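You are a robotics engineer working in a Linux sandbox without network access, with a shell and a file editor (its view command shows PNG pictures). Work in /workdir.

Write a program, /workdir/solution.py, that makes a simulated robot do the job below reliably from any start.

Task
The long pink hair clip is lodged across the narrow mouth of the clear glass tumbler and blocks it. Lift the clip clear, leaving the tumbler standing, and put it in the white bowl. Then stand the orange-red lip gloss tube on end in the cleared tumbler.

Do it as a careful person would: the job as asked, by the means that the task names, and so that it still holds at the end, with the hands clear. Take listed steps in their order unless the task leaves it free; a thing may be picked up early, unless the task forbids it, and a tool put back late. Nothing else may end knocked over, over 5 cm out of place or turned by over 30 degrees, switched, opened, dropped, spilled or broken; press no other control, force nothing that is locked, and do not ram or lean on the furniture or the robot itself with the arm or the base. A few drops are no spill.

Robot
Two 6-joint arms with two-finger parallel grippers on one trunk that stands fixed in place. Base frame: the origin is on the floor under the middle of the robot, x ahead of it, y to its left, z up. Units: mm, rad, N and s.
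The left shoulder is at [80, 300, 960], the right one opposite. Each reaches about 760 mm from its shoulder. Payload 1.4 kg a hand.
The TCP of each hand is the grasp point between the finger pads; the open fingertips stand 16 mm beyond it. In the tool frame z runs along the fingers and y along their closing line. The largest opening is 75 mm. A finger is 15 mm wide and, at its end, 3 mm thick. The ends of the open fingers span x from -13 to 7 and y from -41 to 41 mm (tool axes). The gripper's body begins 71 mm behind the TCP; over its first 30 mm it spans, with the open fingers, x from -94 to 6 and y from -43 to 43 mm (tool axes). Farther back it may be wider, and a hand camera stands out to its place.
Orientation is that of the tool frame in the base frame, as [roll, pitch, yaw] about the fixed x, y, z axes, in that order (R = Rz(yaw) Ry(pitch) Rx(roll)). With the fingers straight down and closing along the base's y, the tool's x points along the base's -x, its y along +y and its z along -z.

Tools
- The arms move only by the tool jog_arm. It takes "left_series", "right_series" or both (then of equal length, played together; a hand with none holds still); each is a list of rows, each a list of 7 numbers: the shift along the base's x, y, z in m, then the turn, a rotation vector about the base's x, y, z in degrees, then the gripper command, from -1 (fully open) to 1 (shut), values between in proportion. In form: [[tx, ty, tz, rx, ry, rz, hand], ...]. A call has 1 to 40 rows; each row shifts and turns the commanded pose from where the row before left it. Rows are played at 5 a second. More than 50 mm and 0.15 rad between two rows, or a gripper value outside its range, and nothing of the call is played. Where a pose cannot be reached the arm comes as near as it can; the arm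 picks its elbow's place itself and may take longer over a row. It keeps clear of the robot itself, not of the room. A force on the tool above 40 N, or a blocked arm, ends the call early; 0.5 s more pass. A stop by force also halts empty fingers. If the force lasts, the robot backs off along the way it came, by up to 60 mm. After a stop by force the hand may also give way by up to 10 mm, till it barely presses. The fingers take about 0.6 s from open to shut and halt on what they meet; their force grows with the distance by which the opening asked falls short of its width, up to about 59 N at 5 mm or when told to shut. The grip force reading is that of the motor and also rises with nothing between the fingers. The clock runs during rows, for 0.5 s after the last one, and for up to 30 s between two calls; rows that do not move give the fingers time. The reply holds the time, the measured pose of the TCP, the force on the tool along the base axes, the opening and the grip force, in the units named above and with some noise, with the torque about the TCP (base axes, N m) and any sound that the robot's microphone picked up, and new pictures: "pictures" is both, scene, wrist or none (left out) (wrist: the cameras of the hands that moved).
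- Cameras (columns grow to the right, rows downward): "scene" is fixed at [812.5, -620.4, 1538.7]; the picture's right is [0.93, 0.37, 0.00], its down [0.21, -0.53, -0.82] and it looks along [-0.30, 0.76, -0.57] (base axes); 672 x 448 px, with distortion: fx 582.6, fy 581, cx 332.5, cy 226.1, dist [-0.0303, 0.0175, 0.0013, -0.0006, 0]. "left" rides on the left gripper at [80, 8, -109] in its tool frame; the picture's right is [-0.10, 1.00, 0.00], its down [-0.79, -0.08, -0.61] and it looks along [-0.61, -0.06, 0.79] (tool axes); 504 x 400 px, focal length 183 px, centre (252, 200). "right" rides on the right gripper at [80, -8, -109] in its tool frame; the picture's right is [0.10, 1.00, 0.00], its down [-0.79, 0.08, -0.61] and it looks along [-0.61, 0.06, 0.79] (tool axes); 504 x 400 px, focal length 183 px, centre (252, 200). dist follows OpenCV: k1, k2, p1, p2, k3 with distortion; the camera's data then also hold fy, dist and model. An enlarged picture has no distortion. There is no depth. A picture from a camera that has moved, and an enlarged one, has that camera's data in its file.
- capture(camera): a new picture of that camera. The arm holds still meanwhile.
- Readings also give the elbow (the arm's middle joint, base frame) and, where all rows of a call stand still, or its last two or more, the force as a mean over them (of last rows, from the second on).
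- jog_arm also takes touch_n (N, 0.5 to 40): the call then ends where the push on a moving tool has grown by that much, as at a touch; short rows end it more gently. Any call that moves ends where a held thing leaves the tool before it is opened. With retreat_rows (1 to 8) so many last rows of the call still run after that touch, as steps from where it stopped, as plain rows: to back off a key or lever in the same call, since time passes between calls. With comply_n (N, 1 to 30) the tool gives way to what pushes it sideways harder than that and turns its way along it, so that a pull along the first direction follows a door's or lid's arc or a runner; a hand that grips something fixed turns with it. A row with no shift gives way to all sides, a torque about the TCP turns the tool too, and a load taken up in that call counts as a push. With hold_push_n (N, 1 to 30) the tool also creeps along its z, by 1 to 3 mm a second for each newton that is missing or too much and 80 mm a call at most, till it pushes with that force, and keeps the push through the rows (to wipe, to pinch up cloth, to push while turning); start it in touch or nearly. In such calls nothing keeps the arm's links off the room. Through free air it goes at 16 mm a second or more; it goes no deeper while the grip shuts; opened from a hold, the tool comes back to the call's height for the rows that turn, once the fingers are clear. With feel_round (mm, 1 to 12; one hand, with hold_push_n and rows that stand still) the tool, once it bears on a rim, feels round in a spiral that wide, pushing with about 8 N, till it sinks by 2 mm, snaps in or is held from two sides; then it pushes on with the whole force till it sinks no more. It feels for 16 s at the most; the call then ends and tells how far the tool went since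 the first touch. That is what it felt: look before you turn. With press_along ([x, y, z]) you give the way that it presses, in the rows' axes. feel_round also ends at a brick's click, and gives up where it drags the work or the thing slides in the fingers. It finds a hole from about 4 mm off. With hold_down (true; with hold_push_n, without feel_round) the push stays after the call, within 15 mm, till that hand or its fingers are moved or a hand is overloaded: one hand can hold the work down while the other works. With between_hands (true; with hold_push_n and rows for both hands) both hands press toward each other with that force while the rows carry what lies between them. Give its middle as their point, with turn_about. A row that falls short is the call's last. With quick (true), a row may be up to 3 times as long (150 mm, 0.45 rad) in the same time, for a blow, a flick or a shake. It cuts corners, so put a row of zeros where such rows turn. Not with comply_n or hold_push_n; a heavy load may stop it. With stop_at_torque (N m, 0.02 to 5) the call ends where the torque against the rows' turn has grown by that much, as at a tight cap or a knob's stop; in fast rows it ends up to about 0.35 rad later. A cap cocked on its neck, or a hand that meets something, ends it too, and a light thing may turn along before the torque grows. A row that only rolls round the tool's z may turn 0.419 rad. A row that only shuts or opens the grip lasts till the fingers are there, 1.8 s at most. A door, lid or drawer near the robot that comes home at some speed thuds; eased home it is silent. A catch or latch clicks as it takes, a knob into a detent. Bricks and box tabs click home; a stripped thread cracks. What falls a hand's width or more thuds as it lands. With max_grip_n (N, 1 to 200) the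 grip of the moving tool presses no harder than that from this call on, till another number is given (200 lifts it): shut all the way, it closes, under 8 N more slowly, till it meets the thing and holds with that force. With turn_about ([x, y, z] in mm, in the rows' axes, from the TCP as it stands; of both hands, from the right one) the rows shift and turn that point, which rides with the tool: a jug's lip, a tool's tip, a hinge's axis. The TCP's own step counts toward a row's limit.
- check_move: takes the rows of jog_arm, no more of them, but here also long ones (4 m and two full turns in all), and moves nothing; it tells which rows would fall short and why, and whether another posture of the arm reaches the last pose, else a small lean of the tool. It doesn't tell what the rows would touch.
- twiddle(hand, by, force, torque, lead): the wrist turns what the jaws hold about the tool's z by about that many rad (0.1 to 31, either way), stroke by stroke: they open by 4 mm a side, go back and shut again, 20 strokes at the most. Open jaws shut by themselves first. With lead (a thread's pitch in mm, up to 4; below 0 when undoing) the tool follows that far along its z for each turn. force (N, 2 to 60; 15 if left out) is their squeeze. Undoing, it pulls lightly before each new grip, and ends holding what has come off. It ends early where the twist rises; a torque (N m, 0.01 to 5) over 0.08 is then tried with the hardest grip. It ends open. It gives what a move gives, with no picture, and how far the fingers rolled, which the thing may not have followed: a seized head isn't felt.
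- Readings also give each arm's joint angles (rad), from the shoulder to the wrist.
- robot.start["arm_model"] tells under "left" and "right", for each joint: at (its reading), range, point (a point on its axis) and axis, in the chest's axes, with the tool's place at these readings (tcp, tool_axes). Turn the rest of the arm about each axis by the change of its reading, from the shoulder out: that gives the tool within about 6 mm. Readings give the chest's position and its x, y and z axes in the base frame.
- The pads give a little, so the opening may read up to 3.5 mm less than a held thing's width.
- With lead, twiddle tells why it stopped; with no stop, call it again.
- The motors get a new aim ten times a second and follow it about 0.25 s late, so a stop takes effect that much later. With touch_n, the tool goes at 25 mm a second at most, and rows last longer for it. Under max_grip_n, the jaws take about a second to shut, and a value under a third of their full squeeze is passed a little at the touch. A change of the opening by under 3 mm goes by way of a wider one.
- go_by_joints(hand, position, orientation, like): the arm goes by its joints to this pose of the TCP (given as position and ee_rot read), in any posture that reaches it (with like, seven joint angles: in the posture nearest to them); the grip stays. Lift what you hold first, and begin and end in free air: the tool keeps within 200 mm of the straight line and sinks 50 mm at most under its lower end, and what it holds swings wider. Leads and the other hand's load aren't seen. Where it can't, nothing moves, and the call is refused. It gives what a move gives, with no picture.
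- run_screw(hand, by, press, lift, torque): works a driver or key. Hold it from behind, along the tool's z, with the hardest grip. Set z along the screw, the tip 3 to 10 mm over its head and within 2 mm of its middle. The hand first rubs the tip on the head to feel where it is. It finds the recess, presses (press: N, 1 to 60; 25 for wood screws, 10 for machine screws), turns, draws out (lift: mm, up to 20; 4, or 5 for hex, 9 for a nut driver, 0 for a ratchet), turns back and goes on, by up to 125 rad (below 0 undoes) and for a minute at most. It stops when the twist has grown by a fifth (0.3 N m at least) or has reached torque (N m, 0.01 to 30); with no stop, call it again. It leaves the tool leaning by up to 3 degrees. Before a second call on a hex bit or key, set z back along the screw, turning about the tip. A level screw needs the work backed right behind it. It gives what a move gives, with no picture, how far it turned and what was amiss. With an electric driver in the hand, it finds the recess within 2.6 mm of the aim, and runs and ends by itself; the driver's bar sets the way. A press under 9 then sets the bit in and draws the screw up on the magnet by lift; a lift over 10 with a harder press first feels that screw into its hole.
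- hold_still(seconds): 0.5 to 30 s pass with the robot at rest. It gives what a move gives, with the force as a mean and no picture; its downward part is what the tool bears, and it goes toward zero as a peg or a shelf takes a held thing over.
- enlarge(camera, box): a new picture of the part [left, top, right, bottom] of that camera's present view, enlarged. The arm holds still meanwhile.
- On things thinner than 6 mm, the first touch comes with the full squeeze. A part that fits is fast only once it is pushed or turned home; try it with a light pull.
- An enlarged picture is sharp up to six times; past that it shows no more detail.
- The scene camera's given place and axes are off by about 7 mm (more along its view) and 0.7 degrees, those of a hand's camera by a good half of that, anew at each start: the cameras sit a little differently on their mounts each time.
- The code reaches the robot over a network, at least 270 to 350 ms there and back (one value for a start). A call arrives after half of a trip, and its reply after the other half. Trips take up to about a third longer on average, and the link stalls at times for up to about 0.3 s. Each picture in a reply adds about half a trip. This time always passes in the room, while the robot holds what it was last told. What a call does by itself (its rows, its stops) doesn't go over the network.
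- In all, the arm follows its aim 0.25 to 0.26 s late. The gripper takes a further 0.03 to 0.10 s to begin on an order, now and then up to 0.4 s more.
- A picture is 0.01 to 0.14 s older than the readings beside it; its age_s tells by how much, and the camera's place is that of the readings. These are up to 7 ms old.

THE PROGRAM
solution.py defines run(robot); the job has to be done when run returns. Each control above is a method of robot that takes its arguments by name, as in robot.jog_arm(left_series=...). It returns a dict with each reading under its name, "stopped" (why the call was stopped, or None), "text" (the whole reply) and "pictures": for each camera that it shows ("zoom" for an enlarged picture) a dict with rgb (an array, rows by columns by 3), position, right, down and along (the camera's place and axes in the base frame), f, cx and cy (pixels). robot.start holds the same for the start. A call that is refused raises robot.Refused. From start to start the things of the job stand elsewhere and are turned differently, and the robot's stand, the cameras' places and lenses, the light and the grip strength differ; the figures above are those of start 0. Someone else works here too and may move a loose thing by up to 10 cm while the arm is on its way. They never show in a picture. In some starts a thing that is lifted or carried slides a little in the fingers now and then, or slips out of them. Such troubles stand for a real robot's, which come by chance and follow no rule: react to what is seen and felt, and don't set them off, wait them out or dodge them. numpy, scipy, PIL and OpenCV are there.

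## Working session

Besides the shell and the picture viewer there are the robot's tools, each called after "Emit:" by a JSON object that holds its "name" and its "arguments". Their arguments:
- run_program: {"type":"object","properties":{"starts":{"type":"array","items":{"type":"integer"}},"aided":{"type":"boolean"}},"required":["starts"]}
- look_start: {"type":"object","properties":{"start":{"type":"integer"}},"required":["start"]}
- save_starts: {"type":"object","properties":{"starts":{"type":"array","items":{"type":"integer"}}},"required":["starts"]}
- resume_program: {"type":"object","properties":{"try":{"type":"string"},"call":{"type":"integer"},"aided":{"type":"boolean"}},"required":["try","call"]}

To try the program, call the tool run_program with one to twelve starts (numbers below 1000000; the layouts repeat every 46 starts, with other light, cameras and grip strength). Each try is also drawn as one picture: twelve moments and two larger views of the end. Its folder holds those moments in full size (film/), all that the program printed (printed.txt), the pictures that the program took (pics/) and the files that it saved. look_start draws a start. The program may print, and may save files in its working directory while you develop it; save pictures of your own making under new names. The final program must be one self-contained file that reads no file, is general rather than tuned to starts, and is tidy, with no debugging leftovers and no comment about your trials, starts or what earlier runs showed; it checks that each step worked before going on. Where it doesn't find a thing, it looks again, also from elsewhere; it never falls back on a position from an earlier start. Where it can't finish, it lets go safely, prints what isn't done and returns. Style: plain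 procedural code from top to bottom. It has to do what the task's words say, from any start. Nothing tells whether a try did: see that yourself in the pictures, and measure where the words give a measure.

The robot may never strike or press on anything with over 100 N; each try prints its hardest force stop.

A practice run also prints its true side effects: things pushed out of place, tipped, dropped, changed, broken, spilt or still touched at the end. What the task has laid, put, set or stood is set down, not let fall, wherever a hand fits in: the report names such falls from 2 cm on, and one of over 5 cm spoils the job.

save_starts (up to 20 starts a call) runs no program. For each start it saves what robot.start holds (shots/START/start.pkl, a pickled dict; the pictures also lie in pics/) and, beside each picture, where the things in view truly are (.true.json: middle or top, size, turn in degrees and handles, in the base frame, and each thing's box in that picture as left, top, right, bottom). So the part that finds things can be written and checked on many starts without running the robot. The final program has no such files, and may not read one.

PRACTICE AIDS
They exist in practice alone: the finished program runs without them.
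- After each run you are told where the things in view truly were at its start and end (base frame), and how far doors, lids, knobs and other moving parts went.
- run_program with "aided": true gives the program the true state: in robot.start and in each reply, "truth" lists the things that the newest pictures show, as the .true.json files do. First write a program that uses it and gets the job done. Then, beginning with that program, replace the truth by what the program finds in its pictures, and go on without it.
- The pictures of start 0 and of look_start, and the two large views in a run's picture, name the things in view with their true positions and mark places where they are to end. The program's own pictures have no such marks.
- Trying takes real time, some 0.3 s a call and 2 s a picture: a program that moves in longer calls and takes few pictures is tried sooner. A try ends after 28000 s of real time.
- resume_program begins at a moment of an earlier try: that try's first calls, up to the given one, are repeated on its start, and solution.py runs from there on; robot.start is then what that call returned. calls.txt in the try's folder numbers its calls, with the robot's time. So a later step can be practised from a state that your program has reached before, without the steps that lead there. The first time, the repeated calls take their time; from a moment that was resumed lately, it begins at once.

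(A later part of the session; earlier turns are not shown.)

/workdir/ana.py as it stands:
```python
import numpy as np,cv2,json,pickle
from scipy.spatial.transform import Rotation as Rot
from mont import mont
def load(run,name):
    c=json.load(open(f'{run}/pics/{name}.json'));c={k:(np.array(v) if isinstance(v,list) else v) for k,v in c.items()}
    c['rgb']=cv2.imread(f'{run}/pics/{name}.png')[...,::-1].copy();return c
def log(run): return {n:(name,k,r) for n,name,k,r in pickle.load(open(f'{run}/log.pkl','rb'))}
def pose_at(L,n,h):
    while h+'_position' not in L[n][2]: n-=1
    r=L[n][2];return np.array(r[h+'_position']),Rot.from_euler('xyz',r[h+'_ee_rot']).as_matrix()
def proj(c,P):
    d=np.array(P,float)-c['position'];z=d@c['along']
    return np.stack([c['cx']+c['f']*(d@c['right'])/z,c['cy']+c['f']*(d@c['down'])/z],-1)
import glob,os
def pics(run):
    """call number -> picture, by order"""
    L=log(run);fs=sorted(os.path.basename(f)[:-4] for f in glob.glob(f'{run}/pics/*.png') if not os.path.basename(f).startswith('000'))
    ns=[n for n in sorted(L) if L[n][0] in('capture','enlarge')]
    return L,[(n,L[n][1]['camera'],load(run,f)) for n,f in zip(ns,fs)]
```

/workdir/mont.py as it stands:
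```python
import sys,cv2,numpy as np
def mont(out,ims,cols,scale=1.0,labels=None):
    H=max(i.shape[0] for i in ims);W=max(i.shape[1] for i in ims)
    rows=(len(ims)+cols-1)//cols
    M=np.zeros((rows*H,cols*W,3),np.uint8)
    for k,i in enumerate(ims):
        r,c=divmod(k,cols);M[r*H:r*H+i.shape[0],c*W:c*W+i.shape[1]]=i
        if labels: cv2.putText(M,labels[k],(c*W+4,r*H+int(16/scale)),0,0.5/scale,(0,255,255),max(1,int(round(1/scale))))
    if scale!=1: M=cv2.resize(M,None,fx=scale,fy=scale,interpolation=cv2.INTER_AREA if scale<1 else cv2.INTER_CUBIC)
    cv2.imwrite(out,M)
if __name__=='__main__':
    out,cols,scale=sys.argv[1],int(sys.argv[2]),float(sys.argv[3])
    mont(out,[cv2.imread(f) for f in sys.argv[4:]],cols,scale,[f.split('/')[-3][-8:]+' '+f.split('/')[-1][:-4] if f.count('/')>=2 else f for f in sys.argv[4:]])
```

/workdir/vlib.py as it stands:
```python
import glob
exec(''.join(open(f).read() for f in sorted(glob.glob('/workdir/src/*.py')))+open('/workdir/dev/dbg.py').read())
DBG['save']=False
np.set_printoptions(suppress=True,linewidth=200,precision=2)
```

```bash
cd /workdir && cat src/55_find.py src/60_plan.py
```

```text
# ---------------------------------------------------------------- finding

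FAIR_FIT = {"clip": 0.55, "tube": 0.6, "bowl": 0.45, "tumbler": 0.33}


def view_from(job, source, points=None, margin=0.0):
    if source == "scene":
        return scene_view(job, points, margin)
    return hand_view(job, source, points, margin)


def look(job, source, name, slack, learn=True):
    """Look for a thing within slack mm of where it is thought to be. True if it is there."""
    pose = job["things"][name]
    level = support_of(name, pose) if not in_vessel(job, name, pose) else None
    wide = max(3.0, slack / 2)
    if source != "scene":
        spread = (wide, wide, min(wide, 12), *((4, 4, 10) if learn or level is None else (2, 2, 3)))
    elif level is None:
        spread = (wide, wide, 1, 4, 4, 10)
    else:
        pose, spread = shifted(pose, UP * (level - pose[2, 3])), (wide, wide, 0.1, 0.3, 0.3, 20)
    view = view_from(job, source, outline_of(name, pose), slack + 8)
    if view is None:
        return False
    pose, quality = match(view, name, [pose], slack, spread)
    if quality >= FAIR_FIT[name]:
        accept(job, source, name, pose, learn)
    return quality >= FAIR_FIT[name]


def attitudes(job, name, view, pixel):
    """Ways in which a thing seen at a pixel may rest, as height of the support, pitch and roll."""
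    ways = {"clip": [(TUMBLER_HEIGHT, 0, 0), (0, 0, 0), (0, 0, 92), (0, 0, -105)],
            "tube": [(0, 0, 0), (0, 90, 0)]}[name]
    for vessel, floor, pitch in (("bowl", BOWL_FLOOR + 6, 25), ("tumbler", TUMBLER_FLOOR, 62)):
        if vessel in job["things"]:
            axis = job["things"][vessel][:2, 3]
            if length(back_project(view, pixel, COUNTER + floor + 35)[:2] - axis) < 50:
                if name == "clip":
                    ways += [(floor, *way) for way in grid((-pitch, pitch), (0, 90, -90, 180))]
                else:
                    ways = [(floor, 0, 0), (floor, 85 - pitch, 0)] + ways
    return ways


def foot_first(view, pose):
    """A lying tube's pose, turned end for end if its beige foot shows at the other end."""
    turned = pose @ make_pose((0, 0, TUBE_LENGTH + TUBE_FOOT), turn("x", 180))
    feet = [project(view, place(each, grid((-4, 4), (-4, 4), (5, 9, 13)))) for each in (pose, turned)]
    beige = [np.median(sample(view["saturation"], foot)) for foot in feet]
    return pose if beige[0] >= beige[1] else turned


def identify(job, view, name, spot, height_spread):
    """The pose of a thing that shows at a spot, however it rests there, and how well it fits."""
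    middle = np.array(MIDDLES[name])
    if name not in SOLIDS:
        tipping = 0.3 * height_spread
        return match(view, name, [make_pose(spot - middle)], 125 if name == "tumbler" else 30,
                     (60, 60, height_spread, tipping, tipping, 20))
    pixel, best = project(view, spot), (None, 0.0)
    for floor, pitch, roll in attitudes(job, name, view, pixel):
        rotation = turn("XY", (pitch, roll))
        height = COUNTER + floor - ((SOLIDS[name] - middle) @ rotation[2]).min()
        headings = [0] if name == "tube" and pitch == 0 else range(0, 360, 30)
        guesses = [make_pose(back_project(view, pixel, height) - each @ middle, each)
                   for each in (turn("z", heading) @ rotation for heading in headings)]
        tipping = 8 if pitch or roll else 0.3 * height_spread
        spread = (20, 20, height_spread, tipping, tipping, 20)
        pose, quality = match(view, name, guesses, 75, spread)
        if name == "tube" and pitch == 90:
            pose, quality = match(view, name, [foot_first(view, pose)], 15, spread)
        if quality > best[1] + 0.05:
            best = (pose, quality)
        if quality > 0.8:
            break
    return best


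def search(job, source, name):
    """Search all that a camera shows for a thing. True if it is found."""
    if name == "tumbler":
        known = [job["things"][each][:2, 3] for each in ("tumbler", "clip") if each in job["things"]]
        spots = [np.r_[spot, COUNTER + MIDDLES[name][2]] for spot in known]
    elif name == "bowl":
        spots = pale_round_spots(view_from(job, source))
    else:
        spots = coloured_spots(view_from(job, source), name, COUNTER + 60)[:3]
    for spot in spots:
        view = view_from(job, source, spot[None], 165 if name == "tumbler" else 85)
        if view is not None:
            pose, quality = identify(job, view, name, spot, 0.5 if source == "scene" else 12)
            if quality >= FAIR_FIT[name]:
                accept(job, source, name, pose)
                return True
    return False


def take_viewpoint(job, hand, point, distance=190):
    """Bring a hand's camera to look down on a point, past what the hand holds. False if it can't."""
    asides = (-0.5, 0.5) if job["held"][hand] else (0,)
    heading, tilt, away, aside = grid(np.arange(-40, 41, 20), np.arange(0, 61, 5),
                                      distance + np.arange(0, 481, 20), asides).T
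    rotation = pointing(bearing(hand, point) + heading, tilt)
    sight = np.column_stack([np.full(len(aside), -0.25), aside, np.ones(len(aside))])
    sight = job["mounts"][hand][:3, 3] + sight * (away / length(sight))[:, None]
    poses = make_pose(point - (rotation @ sight[..., None])[..., 0], rotation)
    cost = (posture_cost(job, hand, poses) + away / 120 + abs(tilt - 30) / 40 + abs(heading) / 60
            + shortfall(poses[:, 2, 3], COUNTER + 175, COUNTER + 150))
    fine = np.isfinite(cost)
    cost[fine] += 3 * shortfall(free_room(job, hand, poses[fine]), 45, 20)
    return bool(np.isfinite(cost.min())) and travel(job, hand, poses[cost.argmin()])


def find(job, name):
    """Find a thing with the fixed camera or else, from several places, with a hand's."""
    if search(job, "scene", name):
        return
    last_seen = [middle_of(job, each) for each in (name, "clip") if each in job["things"]][:1]
    for point in last_seen + list(grid([640], (220, 0, -200, 400), [COUNTER + 50])):
        hand = "left" if point[1] > -60 else "right"
        if take_viewpoint(job, hand, point, 290):
            if search(job, hand, name) or search(job, "scene", name):
                return
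    raise RuntimeError(f"the {name} is nowhere to be seen")


def inspect(job, hand, name):
    """Take a close look at a thing with the hand that is to work on it."""
    for _ in range(3):
        before = middle_of(job, name)
        take_viewpoint(job, hand, before)
        seasoned = any(sighting["source"] == hand for sighting in job["sightings"])
        if look(job, hand, name, 28 if seasoned else 55):
            return
        if not search(job, hand, name):
            find(job, name)
        elif length(middle_of(job, name) - before) < 60:
            return
    raise RuntimeError(f"the {hand} hand's camera does not make out the {name}")


def calibrate_mount(job, hand):
    """Measure where a hand's camera sits, from its view of the empty fingers."""
    for tilt in (5, 15, -5):
        job["opening"][hand] = 46.0
        travel(job, hand, make_pose((420, 300 * SIDES[hand], COUNTER + 200), pointing(0, tilt)))
        tool, opening = tool_pose(job, hand), job["reading"][hand + "_grip_width"]
        view = hand_view(job, hand, place(tool, finger_pair(finger((15.5, -25)), opening)), 10)
        mount, quality = match_fingers(view, tool, opening)
        debug(job, "mount", hand, mount[:3, 3], quality)  # DEBUG
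        if quality > 0.5:
            job["mounts"][hand] = mount
            break
    job["ready"].add(hand)


def still_there(job, hand, name):
    """Whether a vessel is seen to stand where it did, while a hand waits above it."""
    def shift_seen(source, slack):
        before = job["things"][name]
        if not look(job, source, name, slack, learn=False):
            return None
        shift = length(job["things"][name][:2, 3] - before[:2, 3])
        if source != hand and shift < 12:
            job["things"][name] = before
        return shift

    for source, slack in ((hand, 14), ("scene", 14), ("scene", 125), (OTHER[hand], 25)):
        if source == OTHER[hand] and take_viewpoint(job, source, middle_of(job, name), 330):
            for landmark in set(job["things"]) - {name}:
                if not in_vessel(job, landmark, job["things"][landmark]):
                    look(job, source, landmark, 55)
        shift = shift_seen(source, slack)
        if shift is not None:
            return shift < 12
    return False


# ---------------------------------------------------------------- planning

APPROACH = 78.0


def straddle(name, around, pitch, skew, flip, along, bite):
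    """Tool poses in a thing's frame with a finger on each side of it, and its width between them.

    The fingers come from the side given by around, lean along the thing by pitch, stand askew to
    it by skew, meet it at the place along its length and reach past its middle line by bite.
    """
    frame = turn("YZ", np.column_stack([around, skew]))
    rotation = turn("x", pitch[:, None]) @ pointing(90 + flip, 0)
    overhang = -(rotation[:, 2] @ finger([15.5]).T).min(1)
    position = np.outer(along, (0, 1, 0)) + frame[..., 2] * (overhang - bite)[:, None]
    lengthwise = make_pose(MIDDLES[name]) if name == "clip" else make_pose(rotation=turn("x", 90))
    poses = lengthwise @ make_pose(position, frame @ rotation)
    x, y, z = np.moveaxis(place(np.linalg.inv(poses), SOLIDS[name]), -1, 0)
    between = np.where((x < 12) & (z < 20) & (x > z - 45), y, 0)
    low, high = between.min(1), between.max(1)
    return shifted(poses, poses[:, :3, 1] * ((low + high) / 2)[:, None]), high - low


def clip_grips():
    """Grips on the clip. They reach well past its plate: held by its combs alone, it falls open."""
    def plate_edge(around):
        return np.maximum(14 * np.cos(np.radians(around)) - 11 * abs(np.sin(np.radians(around))), 0)

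    common = (np.arange(-85, 86, 10), (0, 180), (-22, -11, 0, 11, 22))
    from_above = grid(np.arange(-52.5, 53, 7.5), (-14, -7, 0, 7, 14), (14, 9), *common)
    on_the_counter = grid([0], [0], [-1], *common)
    from_elsewhere = grid((70, 90, 110, 160, 180, 200, 250, 270, 290), [0], (8, 14), *common)
    around, skew, past, pitch, flip, along = np.vstack([from_above, on_the_counter, from_elsewhere]).T
    squared = np.where(around < 60, 0, np.round(around / 90) * 90)
    poses, width = straddle("clip", around, pitch, skew, flip, along, plate_edge(around) + past)
    holds, _ = straddle("clip", squared, pitch, 0 * skew, flip, along, plate_edge(squared) + past)
    cost = (((around - squared) / 22) ** 2 + (skew / 12) ** 2 + (along / 22) ** 2 + (pitch / 70) ** 6
            + (14 - past) / 3.5 + 3 * (around > 60))
    return {"pose": poses, "hold": holds, "cost": cost,
            "opening": width + 22 - np.minimum(abs(around - squared), 45) / 4}


def tube_grips():
    """Grips on the tube, best near its top, so that the fingers stay above the tumbler's rim."""
    options = grid(np.arange(0, 360, 10), np.arange(-60, 61, 5), [0], (0, 180), (65, 90, 98), (9, 17))
    poses, width = straddle("tube", *options.T)
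    pitch, along, bite = options[:, (1, 4, 5)].T
    return {"pose": poses, "hold": poses, "opening": width + 26,
            "cost": (98 - along) / 30 + (17 - bite) / 5 + abs(pitch + 35) / 60}


def way_out(poses):
    """The direction in which open fingers leave a thing: back and up, between their pads."""
    x, z = np.minimum(poses[..., 2, 0], 0), np.minimum(poses[..., 2, 2] - 0.6, -0.1)
    way = poses[..., :3, 0] * x[..., None] + poses[..., :3, 2] * z[..., None]
    return way / length(way)[..., None]


def hoist_for(job, name, pose):
    """How far a thing has to rise from this pose to be clear of what is round it."""
    vessel = in_vessel(job, name, pose)
    if vessel is None:
        return 35.0
    return middle_of(job, vessel)[2] + 22 - place(pose, SOLIDS[name])[:, 2].min()


def station_cost(job, hand, name, poses, openings, hoists, base):
    """Base plus the cost of taking or leaving a thing with the tool at each of these poses."""
    openings, hoists, cost = (np.broadcast_to(each, poses.shape[:-2]).astype(float)
                              for each in (openings, hoists, base))

    def on_the_way(some):
        raised = shifted(poses[some], np.outer(hoists[some], UP))
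        backed = shifted(poses[some], APPROACH * way_out(poses[some]))
        return (strain(hand, raised) + posture_cost(job, hand, backed)) / 2

    def fingers(some):
        points = place(poses[some], finger_pair(FINGER_POINTS, openings[some]))
        return (7 * shortfall(gap(job, points, (name, "counter")), 8, -1.2)
                + shortfall(points[..., 2].min(-1) - COUNTER, 3, 0))

    for extra in (lambda some: posture_cost(job, hand, poses[some]), on_the_way, fingers):
        left = np.argwhere(np.isfinite(cost))
        for some in np.array_split(left, len(left) // 3000 + 1):
            cost[tuple(some.T)] += extra(tuple(some.T))
    return cost


def turned_round(poses, name, spots, step):
    """The poses with their middles over each of the spots, turned about the vertical in steps."""
    centred = shifted(poses, -place(poses, MIDDLES[name]) * (1, 1, 0))
    frames = make_pose(np.asarray(spots)[:, None] * (1, 1, 0),
                       turn("z", np.arange(0, 360, step)[:, None]))
    return (frames.reshape(-1, 4, 4) @ centred[:, None]).reshape(-1, 4, 4)


def bowl_rests():
    """Poses of the clip slanting into a bowl at the origin, one end over the rim, or just above that."""
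    (radii, heights), half = WALLS["bowl"][0].T, WALLS["bowl"][1]
    rests = []
    for slant, roll in grid((-40, -31, -22, -12, 12, 22, 31, 40), (-90, -60, -30, -15, 0, 15, 30, 60, 90)):
        rotation = turn("XY", (slant, roll))
        offsets = grid(np.arange(-8, 9, 2), [8 * np.sign(slant)], [0])
        points = (SOLIDS["clip"] - MIDDLES["clip"]) @ rotation.T + offsets[:, None]
        radius = length(points[..., :2])
        under = np.where(radius < BOWL_RADIUS + 2, np.interp(radius + half, radii, heights) + half, 0)
        needed = (under - points[..., 2]).max(1)
        middle = offsets[needed.argmin()] + UP * needed.min()
        rests += [make_pose(middle + UP * above - rotation @ MIDDLES["clip"], rotation)
                  for above in ((0, 7, 14) if abs(slant) == 31 else (0, 7))]
    return np.array(rests)


def final_poses(job, name):
    """Poses in which the clip may be left in the bowl, or the tube in the tumbler, with costs."""
    vessel = job["things"][GOALS[name]][:3, 3]
    if name == "tube":
        rests = make_pose(UP * TUMBLER_FLOOR)[None]
    else:
        rests = bowl_rests()
    poses = (make_pose(vessel, turn("z", np.arange(0, 360, 10)[:, None])) @ rests[:, None])
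    poses = poses.reshape(-1, 4, 4)
    height = place(poses, MIDDLES[name])[:, 2]
    return poses, (height - height.min()) / 5 + 2 * abs(poses[:, 2, 0])


def hoists_for(job, name, poses):
    return np.array([hoist_for(job, name, pose) for pose in poses])


def plan_transfer(job, name, start, targets, target_costs):
    """The cheapest hand, grip and target for carrying a thing from one pose to one of several."""
    grips, hoists, best = job["grips"][name], hoists_for(job, name, targets), {"cost": np.inf}
    for hand in SIDES:
        taking = station_cost(job, hand, name, start @ grips["pose"], grips["opening"],
                              hoist_for(job, name, start), grips["cost"])
        order = np.argsort(taking)[:np.isfinite(taking).sum()]
        order = order[np.sort(np.unique(grips["hold"][order].round(2), True, axis=0)[1])]
        for some in np.array_split(order, len(order) // 20 + 1):
            base = taking[some, None] + target_costs
            total = station_cost(job, hand, name, targets @ grips["hold"][some, None], 44, hoists,
                                 np.where(base < best["cost"], base, np.inf))
            if total.min(initial=np.inf) < best["cost"]:
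                row, column = np.unravel_index(total.argmin(), total.shape)
                best = {key: values[some[row]] for key, values in grips.items()}
                best.update(cost=total.min(), hand=hand, target=targets[column])
    return best


def counter_poses(job, name, start):
    """Poses in which a thing may be left on bare counter for a new grip, with costs."""
    spots = grid(np.arange(560, 690, 32), np.arange(-160, 360, 40), [COUNTER])
    view = scene_view(job)
    pixels = project(view, spots[:, None] + grid(np.arange(-40, 41, 10), np.arange(-40, 41, 10), [0]))
    bare = (sample(view["saturation"], pixels) < 0.2) & (abs(sample(view["value"], pixels) - 1) < 0.5)
    ways = np.array([make_pose(UP * COUNTER)] + [start] * (support_of(name, start) is None))
    ways = shifted(ways, np.outer(COUNTER - place(ways, SOLIDS[name])[..., 2].min(-1), UP))
    poses = turned_round(ways, name, spots, 20)
    costs = np.tile(np.repeat(5 * (1 - bare.mean(1)) + length(spots - start[:3, 3]) / 250, 18), len(ways))
    costs += 3 * shortfall(gap(job, place(poses, SOLIDS[name]), (name, "counter")), 70, 25)
    return poses[np.isfinite(costs)], costs[np.isfinite(costs)]


def onward_costs(job, name, poses):
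    """About what it costs to carry a thing to its vessel from each of these poses on the counter."""
    grips = {key: values[::7 if name == "tube" else 59] for key, values in job["grips"][name].items()}
    finals, final_costs = (each[::1 if name == "tube" else 7] for each in final_poses(job, name))
    least = np.full(len(poses), np.inf)
    for hand in SIDES:
        leaving = station_cost(job, hand, name, finals @ grips["hold"][:, None], 44,
                               hoists_for(job, name, finals), final_costs).min(1) + grips["cost"]
        for index in np.flatnonzero(np.isfinite(leaving)):
            base = np.where(leaving[index] < least, leaving[index], np.inf)
            least = np.minimum(least, station_cost(job, hand, name, poses @ grips["pose"][index],
                                                   grips["opening"][index], 35, base))
    return least


def plan_move(job, name):
    """How to get a thing into its vessel: at once or, where that is out of reach, by way of the counter."""
    start = job["things"][name]
    plan = dict(plan_transfer(job, name, start, *final_poses(job, name)), vessel=GOALS[name])
    if plan["cost"] > (3.5 if name == "tube" else 25):
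        poses, costs = counter_poses(job, name, start)
        costs = costs + onward_costs(job, name, poses) + 2.5
        if np.isfinite(costs.min()):
            some = np.argsort(costs)[:min(400, np.isfinite(costs).sum())]
            relay = plan_transfer(job, name, start, poses[some], costs[some])
            if relay["cost"] < plan["cost"]:
                plan = dict(relay, vessel=None)
    if not np.isfinite(plan["cost"]):
        raise RuntimeError(f"neither hand can take the {name} and reach the {GOALS[name]} with it")
    debug_plan(job, name, plan)  # DEBUG
    return plan
```

```bash
cd /workdir && cat src/70_act.py dev/dbg.py build.py ed.py t6.py
```

```text
# ---------------------------------------------------------------- handling

SQUEEZE = {"clip": 25.0, "tube": 30.0}


def withdraw(job, hand):
    """Draw the open fingers back from whatever they are round."""
    tool = tool_pose(job, hand)
    return glide(job, hand, shifted(tool, APPROACH * way_out(tool)))


def park(job, hand):
    rest = make_pose((370, 320 * SIDES[hand], COUNTER + 200), pointing(0, 5))
    if length(tool_pose(job, hand)[:3, 3] - rest[:3, 3]) > 40:
        travel(job, hand, rest)


def let_go(job, hand):
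    """Open the fingers a little and draw them away."""
    name, in_hand = job["held"][hand]
    job["held"][hand], job["things"][name] = None, tool_pose(job, hand) @ in_hand
    set_opening(job, hand, min(job["reading"][hand + "_grip_width"] + 20, WIDEST))
    jog(job, hand, np.zeros((2, 6)))
    debug_truth(job, name, "released")  # DEBUG
    withdraw(job, hand)


def check_hold(job, hand):
    """Measure how the thing now sits in the fingers. False if it has left them."""
    name, in_hand = job["held"][hand]
    jog(job, hand, np.zeros((2, 6)))
    if job["reading"][hand + "_grip_width"] < 5:
        return False
    view = hand_view(job, hand, outline_of(name, tool_pose(job, hand) @ in_hand), 20)
    view = dict(view, pose=job["mounts"][hand])
    pose, quality = match(view, name, [in_hand], 8, (2, 2, 2, 2, 4, 2))
    if quality < 0.75:
        swung = [make_pose(rotation=turn("y", angle)) @ in_hand for angle in (0, -20, 20, -45, 45)]
        slid, fit_if_slid = match(view, name, swung, 45, (6, 4, 6, 8, 15, 8))
        if fit_if_slid > quality + 0.1:
            pose, quality = slid, fit_if_slid
    if quality >= FAIR_FIT[name]:
        job["held"][hand] = (name, pose)
    debug_held(job, hand, in_hand, quality)  # DEBUG
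    return True


def pick_up(job, name, plan):
    """Close in on a thing by the hand's camera, grip it and lift it. False if that fails."""
    hand = plan["hand"]

    def station(distance):
        goal = job["things"][name] @ plan["pose"]
        return shifted(goal, distance * way_out(goal))

    job["opening"][hand] = plan["opening"]
    if not (travel(job, hand, station(APPROACH)) and look(job, hand, name, 20)):
        return False
    if not (settle(job, hand, station(APPROACH), 7) and glide(job, hand, station(18))
            and look(job, hand, name, 8, learn=False) and settle(job, hand, station(0), tries=4)):
        withdraw(job, hand)
        return False
    debug_truth(job, name, "before closing", hand, station(0))  # DEBUG
    set_opening(job, hand, 0.0, max_grip_n=SQUEEZE[name])
    pose, tool = job["things"].pop(name), tool_pose(job, hand)
    job["held"][hand] = (name, np.linalg.inv(tool) @ pose)
    debug(job, "closed", job["reading"][hand + "_grip_width"], job["reading"][hand + "_grip_force"])  # DEBUG
    if job["reading"][hand + "_grip_width"] < 8:
        let_go(job, hand)
        return False
    settle(job, hand, shifted(tool, UP * hoist_for(job, name, pose)), 6)
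    return True


def release_pose(job, plan):
    """Where the tool has to be to leave what it holds, and how high above that it can arrive."""
    hand = plan["hand"]
    name, in_hand = job["held"][hand]
    if plan["vessel"]:
        targets, costs = final_poses(job, name)
    else:
        targets, costs = plan["target"][None], np.zeros(1)
    tools, hoists = targets @ np.linalg.inv(in_hand), hoists_for(job, name, targets)
    astray = length((targets[:, :3, :3] - plan["target"][:3, :3]).reshape(-1, 9))
    costs = station_cost(job, hand, name, tools, job["reading"][hand + "_grip_width"] + 20, hoists,
                         costs + 2 * astray)
    best = costs.argmin() if np.isfinite(costs.min()) else astray.argmin()
    plan["target"] = targets[best]
    debug(job, "release cost", costs.min())  # DEBUG
    return tools[best], hoists[best]


def lower(job, hand, goal, beyond):
    """Go down to a pose, and up to beyond mm on, till the hand stalls. False if it stalls too high."""
    height, lost = tool_pose(job, hand)[2, 3] - goal[2, 3], -20.0
    while height > -beyond and lost < (8 if height < 12 else 25):
        step = np.clip(height - 9, 3.5, 35)
        if not glide(job, hand, shifted(goal, UP * (height - step))):
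            return False
        sunk = height - (tool_pose(job, hand)[2, 3] - goal[2, 3])
        height, lost = height - sunk, lost + step - sunk if sunk < 0.4 * step else 0.0
        debug(job, "  down", step, difference(goal, tool_pose(job, hand))[0])  # DEBUG
    return height < 15


def set_down(job, plan):
    """Carry what the hand holds over its place, make sure of that place, lower it and let go."""
    hand, vessel = plan["hand"], plan["vessel"]
    name, sure = job["held"][hand][0], False
    for _ in range(8):
        if not check_hold(job, hand):
            print(f"The {name} has slipped out of the fingers.")
            break
        goal, hoist = release_pose(job, plan)
        above = shifted(goal, UP * hoist)
        shift, spin = difference(tool_pose(job, hand), above)
        if sure and length(shift) < 45 and length(spin) < 15:
            if settle(job, hand, above, 5) and lower(job, hand, goal, 3 if name == "clip" else 10):
                debug_truth(job, name, "down", hand, goal)  # DEBUG
                break
            settle(job, hand, above, 6)
            sure = False
        elif travel(job, hand, shifted(above, UP * 15)):
            sure = vessel is None or still_there(job, hand, vessel)
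            if not sure:
                print(f"The {vessel} is not seen where it stood; looking for it.")
                park(job, OTHER[hand])
                inspect(job, hand, vessel)
    else:
        raise RuntimeError(f"the {name} cannot be lowered to its place")
    let_go(job, hand)


# ---------------------------------------------------------------- the job

STEPS = {"clip": "the hair clip is not in the bowl",
         "tube": "the lip gloss tube does not stand in the tumbler"}


def is_done(job, name):
    pose = job["things"].get(name)
    return (pose is not None and in_vessel(job, name, pose) == GOALS[name]
            and (name == "clip" or lean(pose) < 10))


def bring(job, name):
    """Get a thing into its vessel, and see that it is there."""
    for _ in range(8):
        plan = plan_move(job, name)
        hand, before = plan["hand"], dict(job["things"])
        park(job, OTHER[hand])
        if hand not in job["ready"]:
            calibrate_mount(job, hand)
        if plan["vessel"]:
            inspect(job, hand, plan["vessel"])
        inspect(job, hand, name)
        if name == "clip":
            look(job, hand, "tumbler", 14)
        plan = plan_move(job, name)
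        if plan["hand"] == hand and pick_up(job, name, plan):
            set_down(job, plan)
        inspect(job, hand, name)
        if is_done(job, name):
            return
    raise RuntimeError(f"the {name} would not go into the {GOALS[name]}")


def begin(robot):
    """All that the program knows about the robot and the things."""
    job = {"robot": robot, "reading": robot.start, "things": {}, "sightings": [], "sites": [],
           "scene shift": np.zeros(3), "offsets": {hand: np.zeros(6) for hand in SIDES},
           "opening": dict.fromkeys(SIDES, WIDEST), "held": dict.fromkeys(SIDES), "ready": set(),
           "greys": {source: [] for source in ("scene", *SIDES)},
           "grips": {"clip": clip_grips(), "tube": tube_grips()}}
    job["mounts"] = {hand: np.linalg.inv(read_pose(job, hand)) @ camera_pose(robot.start["pictures"][hand])
                     for hand in SIDES}
    return job


def run(robot):
    robot = debug_robot(robot)  # DEBUG
    job, left_to_do = begin(robot), list(STEPS)
    try:
        for hand in SIDES:
            park(job, hand)
        for name in ("bowl", "tube", "clip", "tumbler"):
            find(job, name)
        for name in STEPS:
            bring(job, name)
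            left_to_do.remove(name)
    except (RuntimeError, robot.Refused) as trouble:
        print(f"Stopping: {trouble}.")
    for hand in SIDES:
        park(job, hand)
    for name in left_to_do:
        print(f"Not done: {STEPS[name]}.")
    if not left_to_do:
        print("The hair clip lies in the bowl and the lip gloss tube stands in the tumbler.")


import pickle, time, types
DBG = {"ims": [], "n": 0, "save": True, "truth": {}, "calls": 0, "log": [], "t": 0}
np.set_printoptions(suppress=True, linewidth=200, precision=1)
TRUE_NAMES = {'clip': 'banana hair clip', 'tube': 'lip gloss tube', 'bowl': 'mixing dish', 'tumbler': 'tumbler'}
TRUE_MID = {'clip': 9.5, 'tube': 30, 'bowl': 23, 'tumbler': 46}
def debug(job, *a):
    line = "[%d %.0fs] " % (DBG["calls"], DBG["t"]) + " ".join("%.2f" % x if isinstance(x, float) else str(x) for x in a)
    if DBG["save"]: open("debug.txt", "a").write(line + "\n")
    else: print(line)
def debug_match(view, name, pose, pixels, quality, parts=None):
    im = np.ascontiguousarray(np.asarray(view["rgb"])[..., ::-1]).copy()
    cs = cv2.findContours(silhouette(view, parts or OUTLINES[name], pose), cv2.RETR_EXTERNAL, cv2.CHAIN_APPROX_NONE)[0]
    cv2.drawContours(im, cs, -1, (0, 255, 0), 1)
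    for u, v in pixels: cv2.circle(im, (int(round(u)), int(round(v))), 1, (255, 0, 0), -1)
    if im.shape[1] < 600: im = im[::-1, ::-1].copy()
    else: im = cv2.resize(im, (504, 336), interpolation=cv2.INTER_AREA)
    DBG["n"] += 1; DBG["q"] = quality
    cv2.putText(im, "%d c%d %s %.2f" % (DBG["n"], DBG["calls"], name, quality), (4, 28), 0, 1.0, (0, 255, 255), 2)
    if DBG["save"]:
        cv2.imwrite("fit_%03d.jpg" % DBG["n"], im)
        if quality < FAIR_FIT.get(name, 0): debug(None, "   poor fit", DBG["n"], name, float(quality))
    else: DBG["ims"].append(im)
def debug_robot(robot):
    def note(name, k, r):
        DBG["t"] = r.get("time_s", DBG["t"])
        DBG["now"] = {t["name"]: t for t in r.get("truth", [])}
        DBG["truth"].update(DBG["now"])
        DBG["log"].append((DBG["calls"], name, k, {a: b for a, b in r.items() if a != "pictures"}))
        pickle.dump(DBG["log"], open("log.pkl", "wb"))
    def wrap(name):
        def call(**k):
            r = getattr(robot, name)(**k); DBG["calls"] += 1; note(name, k, r); return r
        return call
    note("start", {}, robot.start)
    global match
    inner = match
    def logged(view, name, guesses, slack, spread, *more):
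        out = inner(view, name, guesses, slack, spread, *more)
        DBG.setdefault("matches", []).append(dict(n=DBG["n"], call=DBG["calls"], pose=view["pose"], name=name, guesses=guesses, slack=slack, spread=spread, more=more, out=out))
        pickle.dump(DBG["matches"], open("matches.pkl", "wb"))
        return out
    match = logged
    return types.SimpleNamespace(start=robot.start, Refused=robot.Refused, **{n: wrap(n) for n in ("jog_arm", "capture", "enlarge", "hold_still", "go_by_joints", "check_move")})
def debug_error(name, pose):
    t = DBG.get("now", {}).get(TRUE_NAMES[name])
    s = "at %s lean %.1f" % (place(pose, (0, 0, TRUE_MID[name])).round(), lean(pose))
    if t:
        s += " err %s true tilt %s foot %s" % (place(pose, (0, 0, TRUE_MID[name])) - t["centre"], t["tilt"], t["foot_top_z"][0])
        if name == "clip": s += " dyaw %.0f" % ((np.degrees(np.arctan2(pose[1, 0], pose[0, 0])) - t["yaw"] + 180) % 360 - 180)
    return s
def debug_thing(job, source, name):
    debug(job, "fit", DBG["n"], source, name, float(DBG["q"]), debug_error(name, job["things"][name]))
def debug_held(job, hand, old, quality):
    name, new = job["held"][hand]
    debug(job, "held", DBG["n"], float(quality), "moved", place(new, MIDDLES[name]) - place(old, MIDDLES[name]), difference(old, new)[1], debug_error(name, tool_pose(job, hand) @ new))
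def debug_truth(job, name, text, hand=None, goal=None):
    if not DBG["truth"]: return
    pose = job["things"].get(name)
    if pose is None: pose = tool_pose(job, hand) @ job["held"][hand][1]
    v = scene_view(job, outline_of(name, pose), 30)
    if v: debug_match(v, name, pose, [], 9)
    debug(job, text, DBG["n"], debug_error(name, pose), *(("off goal", *difference(goal, tool_pose(job, hand))) if hand else ()))
def debug_plan(job, name, p):
    def desc(P): return 'tilt %.0f side %.0f bend %.0f' % (np.degrees(np.arccos(-P[2, 2])), np.degrees(np.arcsin(P[2, 1])), joints_for(p["hand"], P)[2])
    g = p["pose"]
    debug(job, "PLAN", name, p["hand"], p["vessel"], float(p["cost"]), "open %.0f" % p["opening"], g[:3, 3].round(), desc(job["things"][name] @ g), "|", desc(p["target"] @ p["hold"]), p["target"][:3, 3].round(), np.degrees(np.arcsin(p['target'][2, :2])).round())
import glob,sys,re
s=''.join(open(f).read() for f in sorted(glob.glob('/workdir/src/*.py')))
if 'final' in sys.argv: s=''.join(l for l in s.splitlines(True) if '# DEBUG' not in l)
else: s+=open('/workdir/dev/dbg.py').read()+''.join(open(f).read() for f in sys.argv[1:])
open('/workdir/solution.py','w').write(s);compile(s,'solution.py','exec');print(len(s.splitlines()),'lines')
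import glob
def rep(old,new):
    hits=[f for f in glob.glob('/workdir/src/*.py')+['/workdir/dev/dbg.py'] if old in open(f).read()]
    assert len(hits)==1 and open(hits[0]).read().count(old)==1,(hits,old)
    s=open(hits[0]).read();open(hits[0],'w').write(s.replace(old,new))
def fn(name,new):
    """replace a whole function"""
    import re
    for f in glob.glob('/workdir/src/*.py'):
        s=open(f).read();m=re.search(r'^def %s\(.*?(?=\n\n\n|\Z)'%name,s,re.S|re.M)
        if m: open(f,'w').write(s[:m.start()]+new.strip('\n')+(s[m.end():] or '\n'));return
    raise KeyError(name)
from t1 import *
from kin import truth
import sys
t0=time.time();G={'clip':clip_grips(),'tube':tube_grips()};print([len(g['pose']) for g in G.values()],time.time()-t0)
def mk(i):
    T=truth(i)
    job={'grips':G,'things':{n:tp(T,n) for n in NM if NM[n] in T},'offsets':{h:np.zeros(6) for h in SIDES},'held':dict.fromkeys(SIDES),'reading':{}}
    job['things'].setdefault('tube',make_pose((690,-70,820)))
    for h in SIDES: job['reading'].update({h+'_position':[300,400*SIDES[h]*3,1030],h+'_ee_rot':[np.pi,0,np.pi],h+'_grip_width':46})
    return job
def desc(h,P):
    j=joints_for(h,P);return 'tilt %3.0f side %3.0f bend %3.0f'%(np.degrees(np.arccos(-P[2,2])),np.degrees(np.arcsin(P[2,1])),j[2])
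if __name__=='__main__':
  for i in map(int,sys.argv[2:]) if sys.argv[2:] else range(40):
    job=mk(i);name=sys.argv[1]
    if name=='tube': del job['things']['clip']
    t0=time.time();st=job['things'][name];p=plan_transfer(job,name,st,*final_poses(job,name))
    if np.isfinite(p['cost']):
        g=p['pose'];print(i,p['hand'],'%.1f w%.0f'%(p['cost'],p['opening']),g[:3,3].round(),'skew %.0f'%np.degrees(np.arcsin(g[1,1])),desc(p['hand'],st@g),'|',desc(p['hand'],p['target']@p['hold']),np.degrees(np.arcsin(p['target'][2,:2])).round(),'h%.0f'%(place(p.get('target',st),MIDDLES[name])[2]-820),'%.0fs'%(time.time()-t0))
    else: print(i,'none','h%.0f'%(place(p.get('target',st),MIDDLES[name])[2]-820),'%.0fs'%(time.time()-t0))
```

View /workdir/start0/pics/000_scene.png

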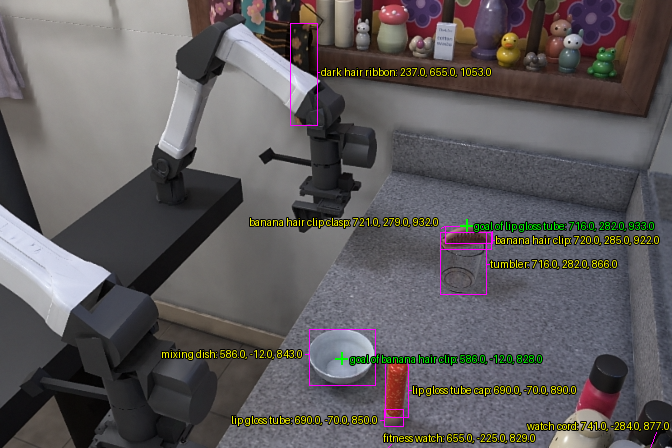

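```bash
cd /workdir && cat t1.py | head -40; cat fits.py; ls runs; ls runs/008_start15; cat runs/008_start15/debug.txt | cut -c1-220
```

```text
from ana import *
from vlib import *
import time
NM={'clip':'banana hair clip','tube':'lip gloss tube','bowl':'mixing dish','tumbler':'tumbler'}
def tp(T,name):
    t=T[NM[name]];return make_pose([*t['centre'][:2],t['foot_top_z'][0]],turn('z',t['yaw']))
if __name__=='__main__':
  for s in (6,3,17,35):
    L,P=pics(f'runs/005_start{s}');T={t['name']:t for t in L[0][2]['truth']}
    for n,cam,c in P:
        names={1:['clip','tumbler'],2:['bowl'],3:['tube'],7:['tube'],11:['tube'],13:['bowl'],16:['clip'],18:['clip'],20:['clip','tumbler'],22:['clip']}.get(n,[])
        for name in names:
            t0=time.time();v=make_view(c);g=tp(T,name)
            pose,q=match(v,name,[g],25,(20,20,.1,.3,.3,20) if cam=='scene' else (15,15,10,4,4,10))
            d,w=difference(g,pose);print(s,n,cam,name,'q %.2f'%q,place(pose,MIDDLES[name])-place(g,MIDDLES[name]),w,'%.1fs'%(time.time()-t0))
  mont('v/a.png',DBG['ims'][:36],9,0.44)
import sys,cv2
from mont import mont
# usage: fits.py cols scale run:n,n,n-n ...
ims=[]
for a in sys.argv[3:]:
    r,ns=a.split(':')
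    for n in ns.split(','):
        lo,hi=(n.split('-')+[n])[:2]
        for k in range(int(lo),int(hi)+1): ims.append(cv2.imread('runs/%s_start%s/fit_%03d.jpg'%(*r.split('_'),k)))
mont('v/a.png',ims,int(sys.argv[1]),float(sys.argv[2]))
003_start0
003_start12
004_start0
005_start17
005_start3
005_start35
005_start6
006_start0
007_start0
008_start1
008_start13
008_start15
008_start32
008_start9
calls.txt
debug.txt
film
film.png
fit_001.jpg
fit_002.jpg
fit_003.jpg
fit_004.jpg
fit_005.jpg
fit_006.jpg
fit_007.jpg
fit_008.jpg
fit_009.jpg
fit_010.jpg
fit_011.jpg
fit_012.jpg
fit_013.jpg
fit_014.jpg
fit_015.jpg
fit_016.jpg
fit_017.jpg
fit_018.jpg
fit_019.jpg
fit_020.jpg
fit_021.jpg
fit_022.jpg
fit_023.jpg
fit_024.jpg
fit_025.jpg
fit_026.jpg
fit_027.jpg
fit_028.jpg
fit_029.jpg
fit_030.jpg
fit_031.jpg
fit_032.jpg
fit_033.jpg
fit_034.jpg
fit_035.jpg
fit_036.jpg
log.pkl
matches.pkl
pics
printed.txt
solution.py
[4 5s] fit 1 scene bowl 0.84 at [779. 189. 843.] lean 0.0 err [-4.2 -3.5  0.5] true tilt 0 foot 820.0
[6 5s] fit 2 scene tube 0.95 at [738. -23. 850.] lean 0.0 err [-1.7 -2.6  0.1] true tilt 0 foot 820.0
[8 5s] fit 3 scene clip 0.88 at [593. 297. 921.] lean 0.0 err [-7.5 -4.1 -0.7] true tilt 0 foot 912.0 dyaw 1
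[9 5s] fit 4 scene tumbler 0.54 at [596. 301. 866.] lean 0.0 err [-6.2 -4.3  0. ] true tilt 0 foot 820.0
[9 5s] PLAN clip left bowl 7.71 open 42 [ 7.  3. 23.] tilt 49 side -22 bend 75 | tilt 67 side 16 bend 28 [787. 193. 858.] [ 37. -20.]
[11 14s] mount left [  82.2   10.1 -106.9] 0.74
[13 19s] fit 6 left bowl 0.97 at [788. 188. 843.] lean 0.0 err [ 4.5 -3.6 -0.3] true tilt 0 foot 820.0
[15 22s] fit 7 left clip 0.91 at [605. 303. 924.] lean 0.0 err [4.5 1.9 1.8] true tilt 0 foot 912.0 dyaw -2
[16 22s] fit 8 left tumbler 0.45 at [605. 306. 867.] lean 0.0 err [3.  0.9 1.1] true tilt 0 foot 820.0
[16 22s] PLAN clip left bowl 9.75 open 42 [ 9. 13. 24.] tilt 52 side -30 bend 84 | tilt 66 side 9 bend 24 [794. 197. 858.] [ 37. -20.]
[18 30s] fit 9 left clip 0.87 at [603. 300. 921.] lean 0.0 err [ 3.  -1.2 -1. ] true tilt 0 foot 912.0 dyaw 0
[22 36s] fit 10 left clip 0.88 at [604. 301. 921.] lean 0.0 err [ 4.5 -0.1 -1.5] true tilt 0 foot 912.0 dyaw 1
[24 38s] before closing 11 at [604. 301. 921.] lean 0.0 err [ 4.5 -0.1 -1.5] true tilt 0 foot 912.0 dyaw 1 off goal [ 0.8 -0.4  0.3] [ 0.1  0.1 -0.6]
[25 40s] closed 16.00 21.70
[29 45s]    poor fit 12 clip 0.23
[29 45s] held 13 0.68 moved [19.9 -5.4  9.4] [ 10.2  26.1 -16. ] at [615. 286. 941.] lean 30.6 err [-2.9 -7.3  2.3] true tilt 38 foot 910.0 dyaw -5
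[29 45s] release cost 6.62
[31 52s] fit 14 left bowl 0.99 at [794. 194. 842.] lean 0.0 err [10.7  2.1 -0.6] true tilt 0 foot 820.0
[33 54s] held 16 0.57 moved [ 2.9 -0.8  0.9] [ 2.1 -0.1 -2.8] at [784. 185. 943.] lean 47.4 err [ 3.3 23.6 17.4] true tilt 78 foot 886.0 dyaw -6
[33 54s] release cost 8.76
[35 60s] fit 17 left bowl 0.64 at [793. 186. 839.] lean 0.0 err [10.2 -6.3 -3.6] true tilt 0 foot 820.0
[37 62s] held 19 0.57 moved [ 2.1  0.3 -0.9] [-0.6 -1.1 -1.2] at [754. 213. 958.] lean 40.6 err [  4.7 -23.4  28. ] true tilt 78 foot 884.0 dyaw -4
[37 62s] release cost inf
[39 65s] fit 20 left bowl 0.51 at [783. 183. 838.] lean 0.0 err [ 2.6 -6.4 -4.9] true tilt 0 foot 820.0
[41 67s] held 22 0.65 moved [ 2.  -0.7 -0.9] [ 2.9  0.1 -2.1] at [784. 191. 910.] lean 58.3 err [ -8.9 -32.   18. ] true tilt 96 foot 853.0 dyaw -6
[41 67s] release cost 2.60
[44 73s]   down 35.00 [ 9.1  1.2 38.5]
[45 74s]   down 29.47 [ 7.9  1.9 18.7]
[46 76s]   down 9.73 [ 7.7  1.8 18.4]
[52 83s] held 24 0.64 moved [ 1.1  0.2 -0.5] [ 1.2 -0.5 -1.3] at [779. 182. 909.] lean 59.8 err [ -6.3 -31.   15.3] true tilt 95 foot 857.0 dyaw -6
[52 83s] release cost 2.65
[54 85s]    poor fit 25 bowl 0.38
[55 85s] fit 26 scene bowl 0.86 at [774. 168. 843.] lean 0.0 err [5.3 1.9 0. ] true tilt 0 foot 820.0
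[57 91s] fit 27 left bowl 0.99 at [750. 156. 842.] lean 0.0 err [ 5.8  0.2 -0.7] true tilt 0 foot 820.0
[59 92s] held 29 0.63 moved [ 0.6 -1.4 -0.4] [ 2.2 -1.  -0.2] at [615.  36. 952.] lean 19.5 err [17.3 -5.2 31.3] true tilt 78 foot 874.0 dyaw -4
[59 92s] release cost 3.09
[61 98s] fit 30 left bowl 0.86 at [751. 155. 840.] lean 0.0 err [ 7.2 -1.4 -3. ] true tilt 0 foot 820.0
[63 100s] held 32 0.58 moved [ 0.5 -0.2 -0.4] [ 1.2 -1.2 -1.6] at [743. 159. 952.] lean 60.7 err [-16.2 -15.3  10.5] true tilt 96 foot 905.0 dyaw -5
[63 100s] release cost 2.14
[65 104s]   down 35.00 [ 3.   1.7 32.2]
[66 106s]   down 23.18 [ 8.5  1.2 23.9]
[67 107s]   down 14.85 [ 8.2  1.2 22.1]
[72 114s] held 34 0.56 moved [ 1.  -0.3 -0.3] [ 1.4 -0.8 -0.7] at [743. 159. 911.] lean 60.9 err [-17.  -24.2   8.5] true tilt 102 foot 867.0 dyaw -4
[72 114s] release cost 2.41
[74 117s] fit 35 left bowl 0.57 at [740. 148. 841.] lean 0.0 err [ 7.7 -0.3 -2.5] true tilt 0 foot 820.0
[76 122s] fit 36 left bowl 0.98 at [734. 149. 841.] lean 0.0 err [ 4.1 -0.5 -1.5] true tilt 0 foot 820.0
```

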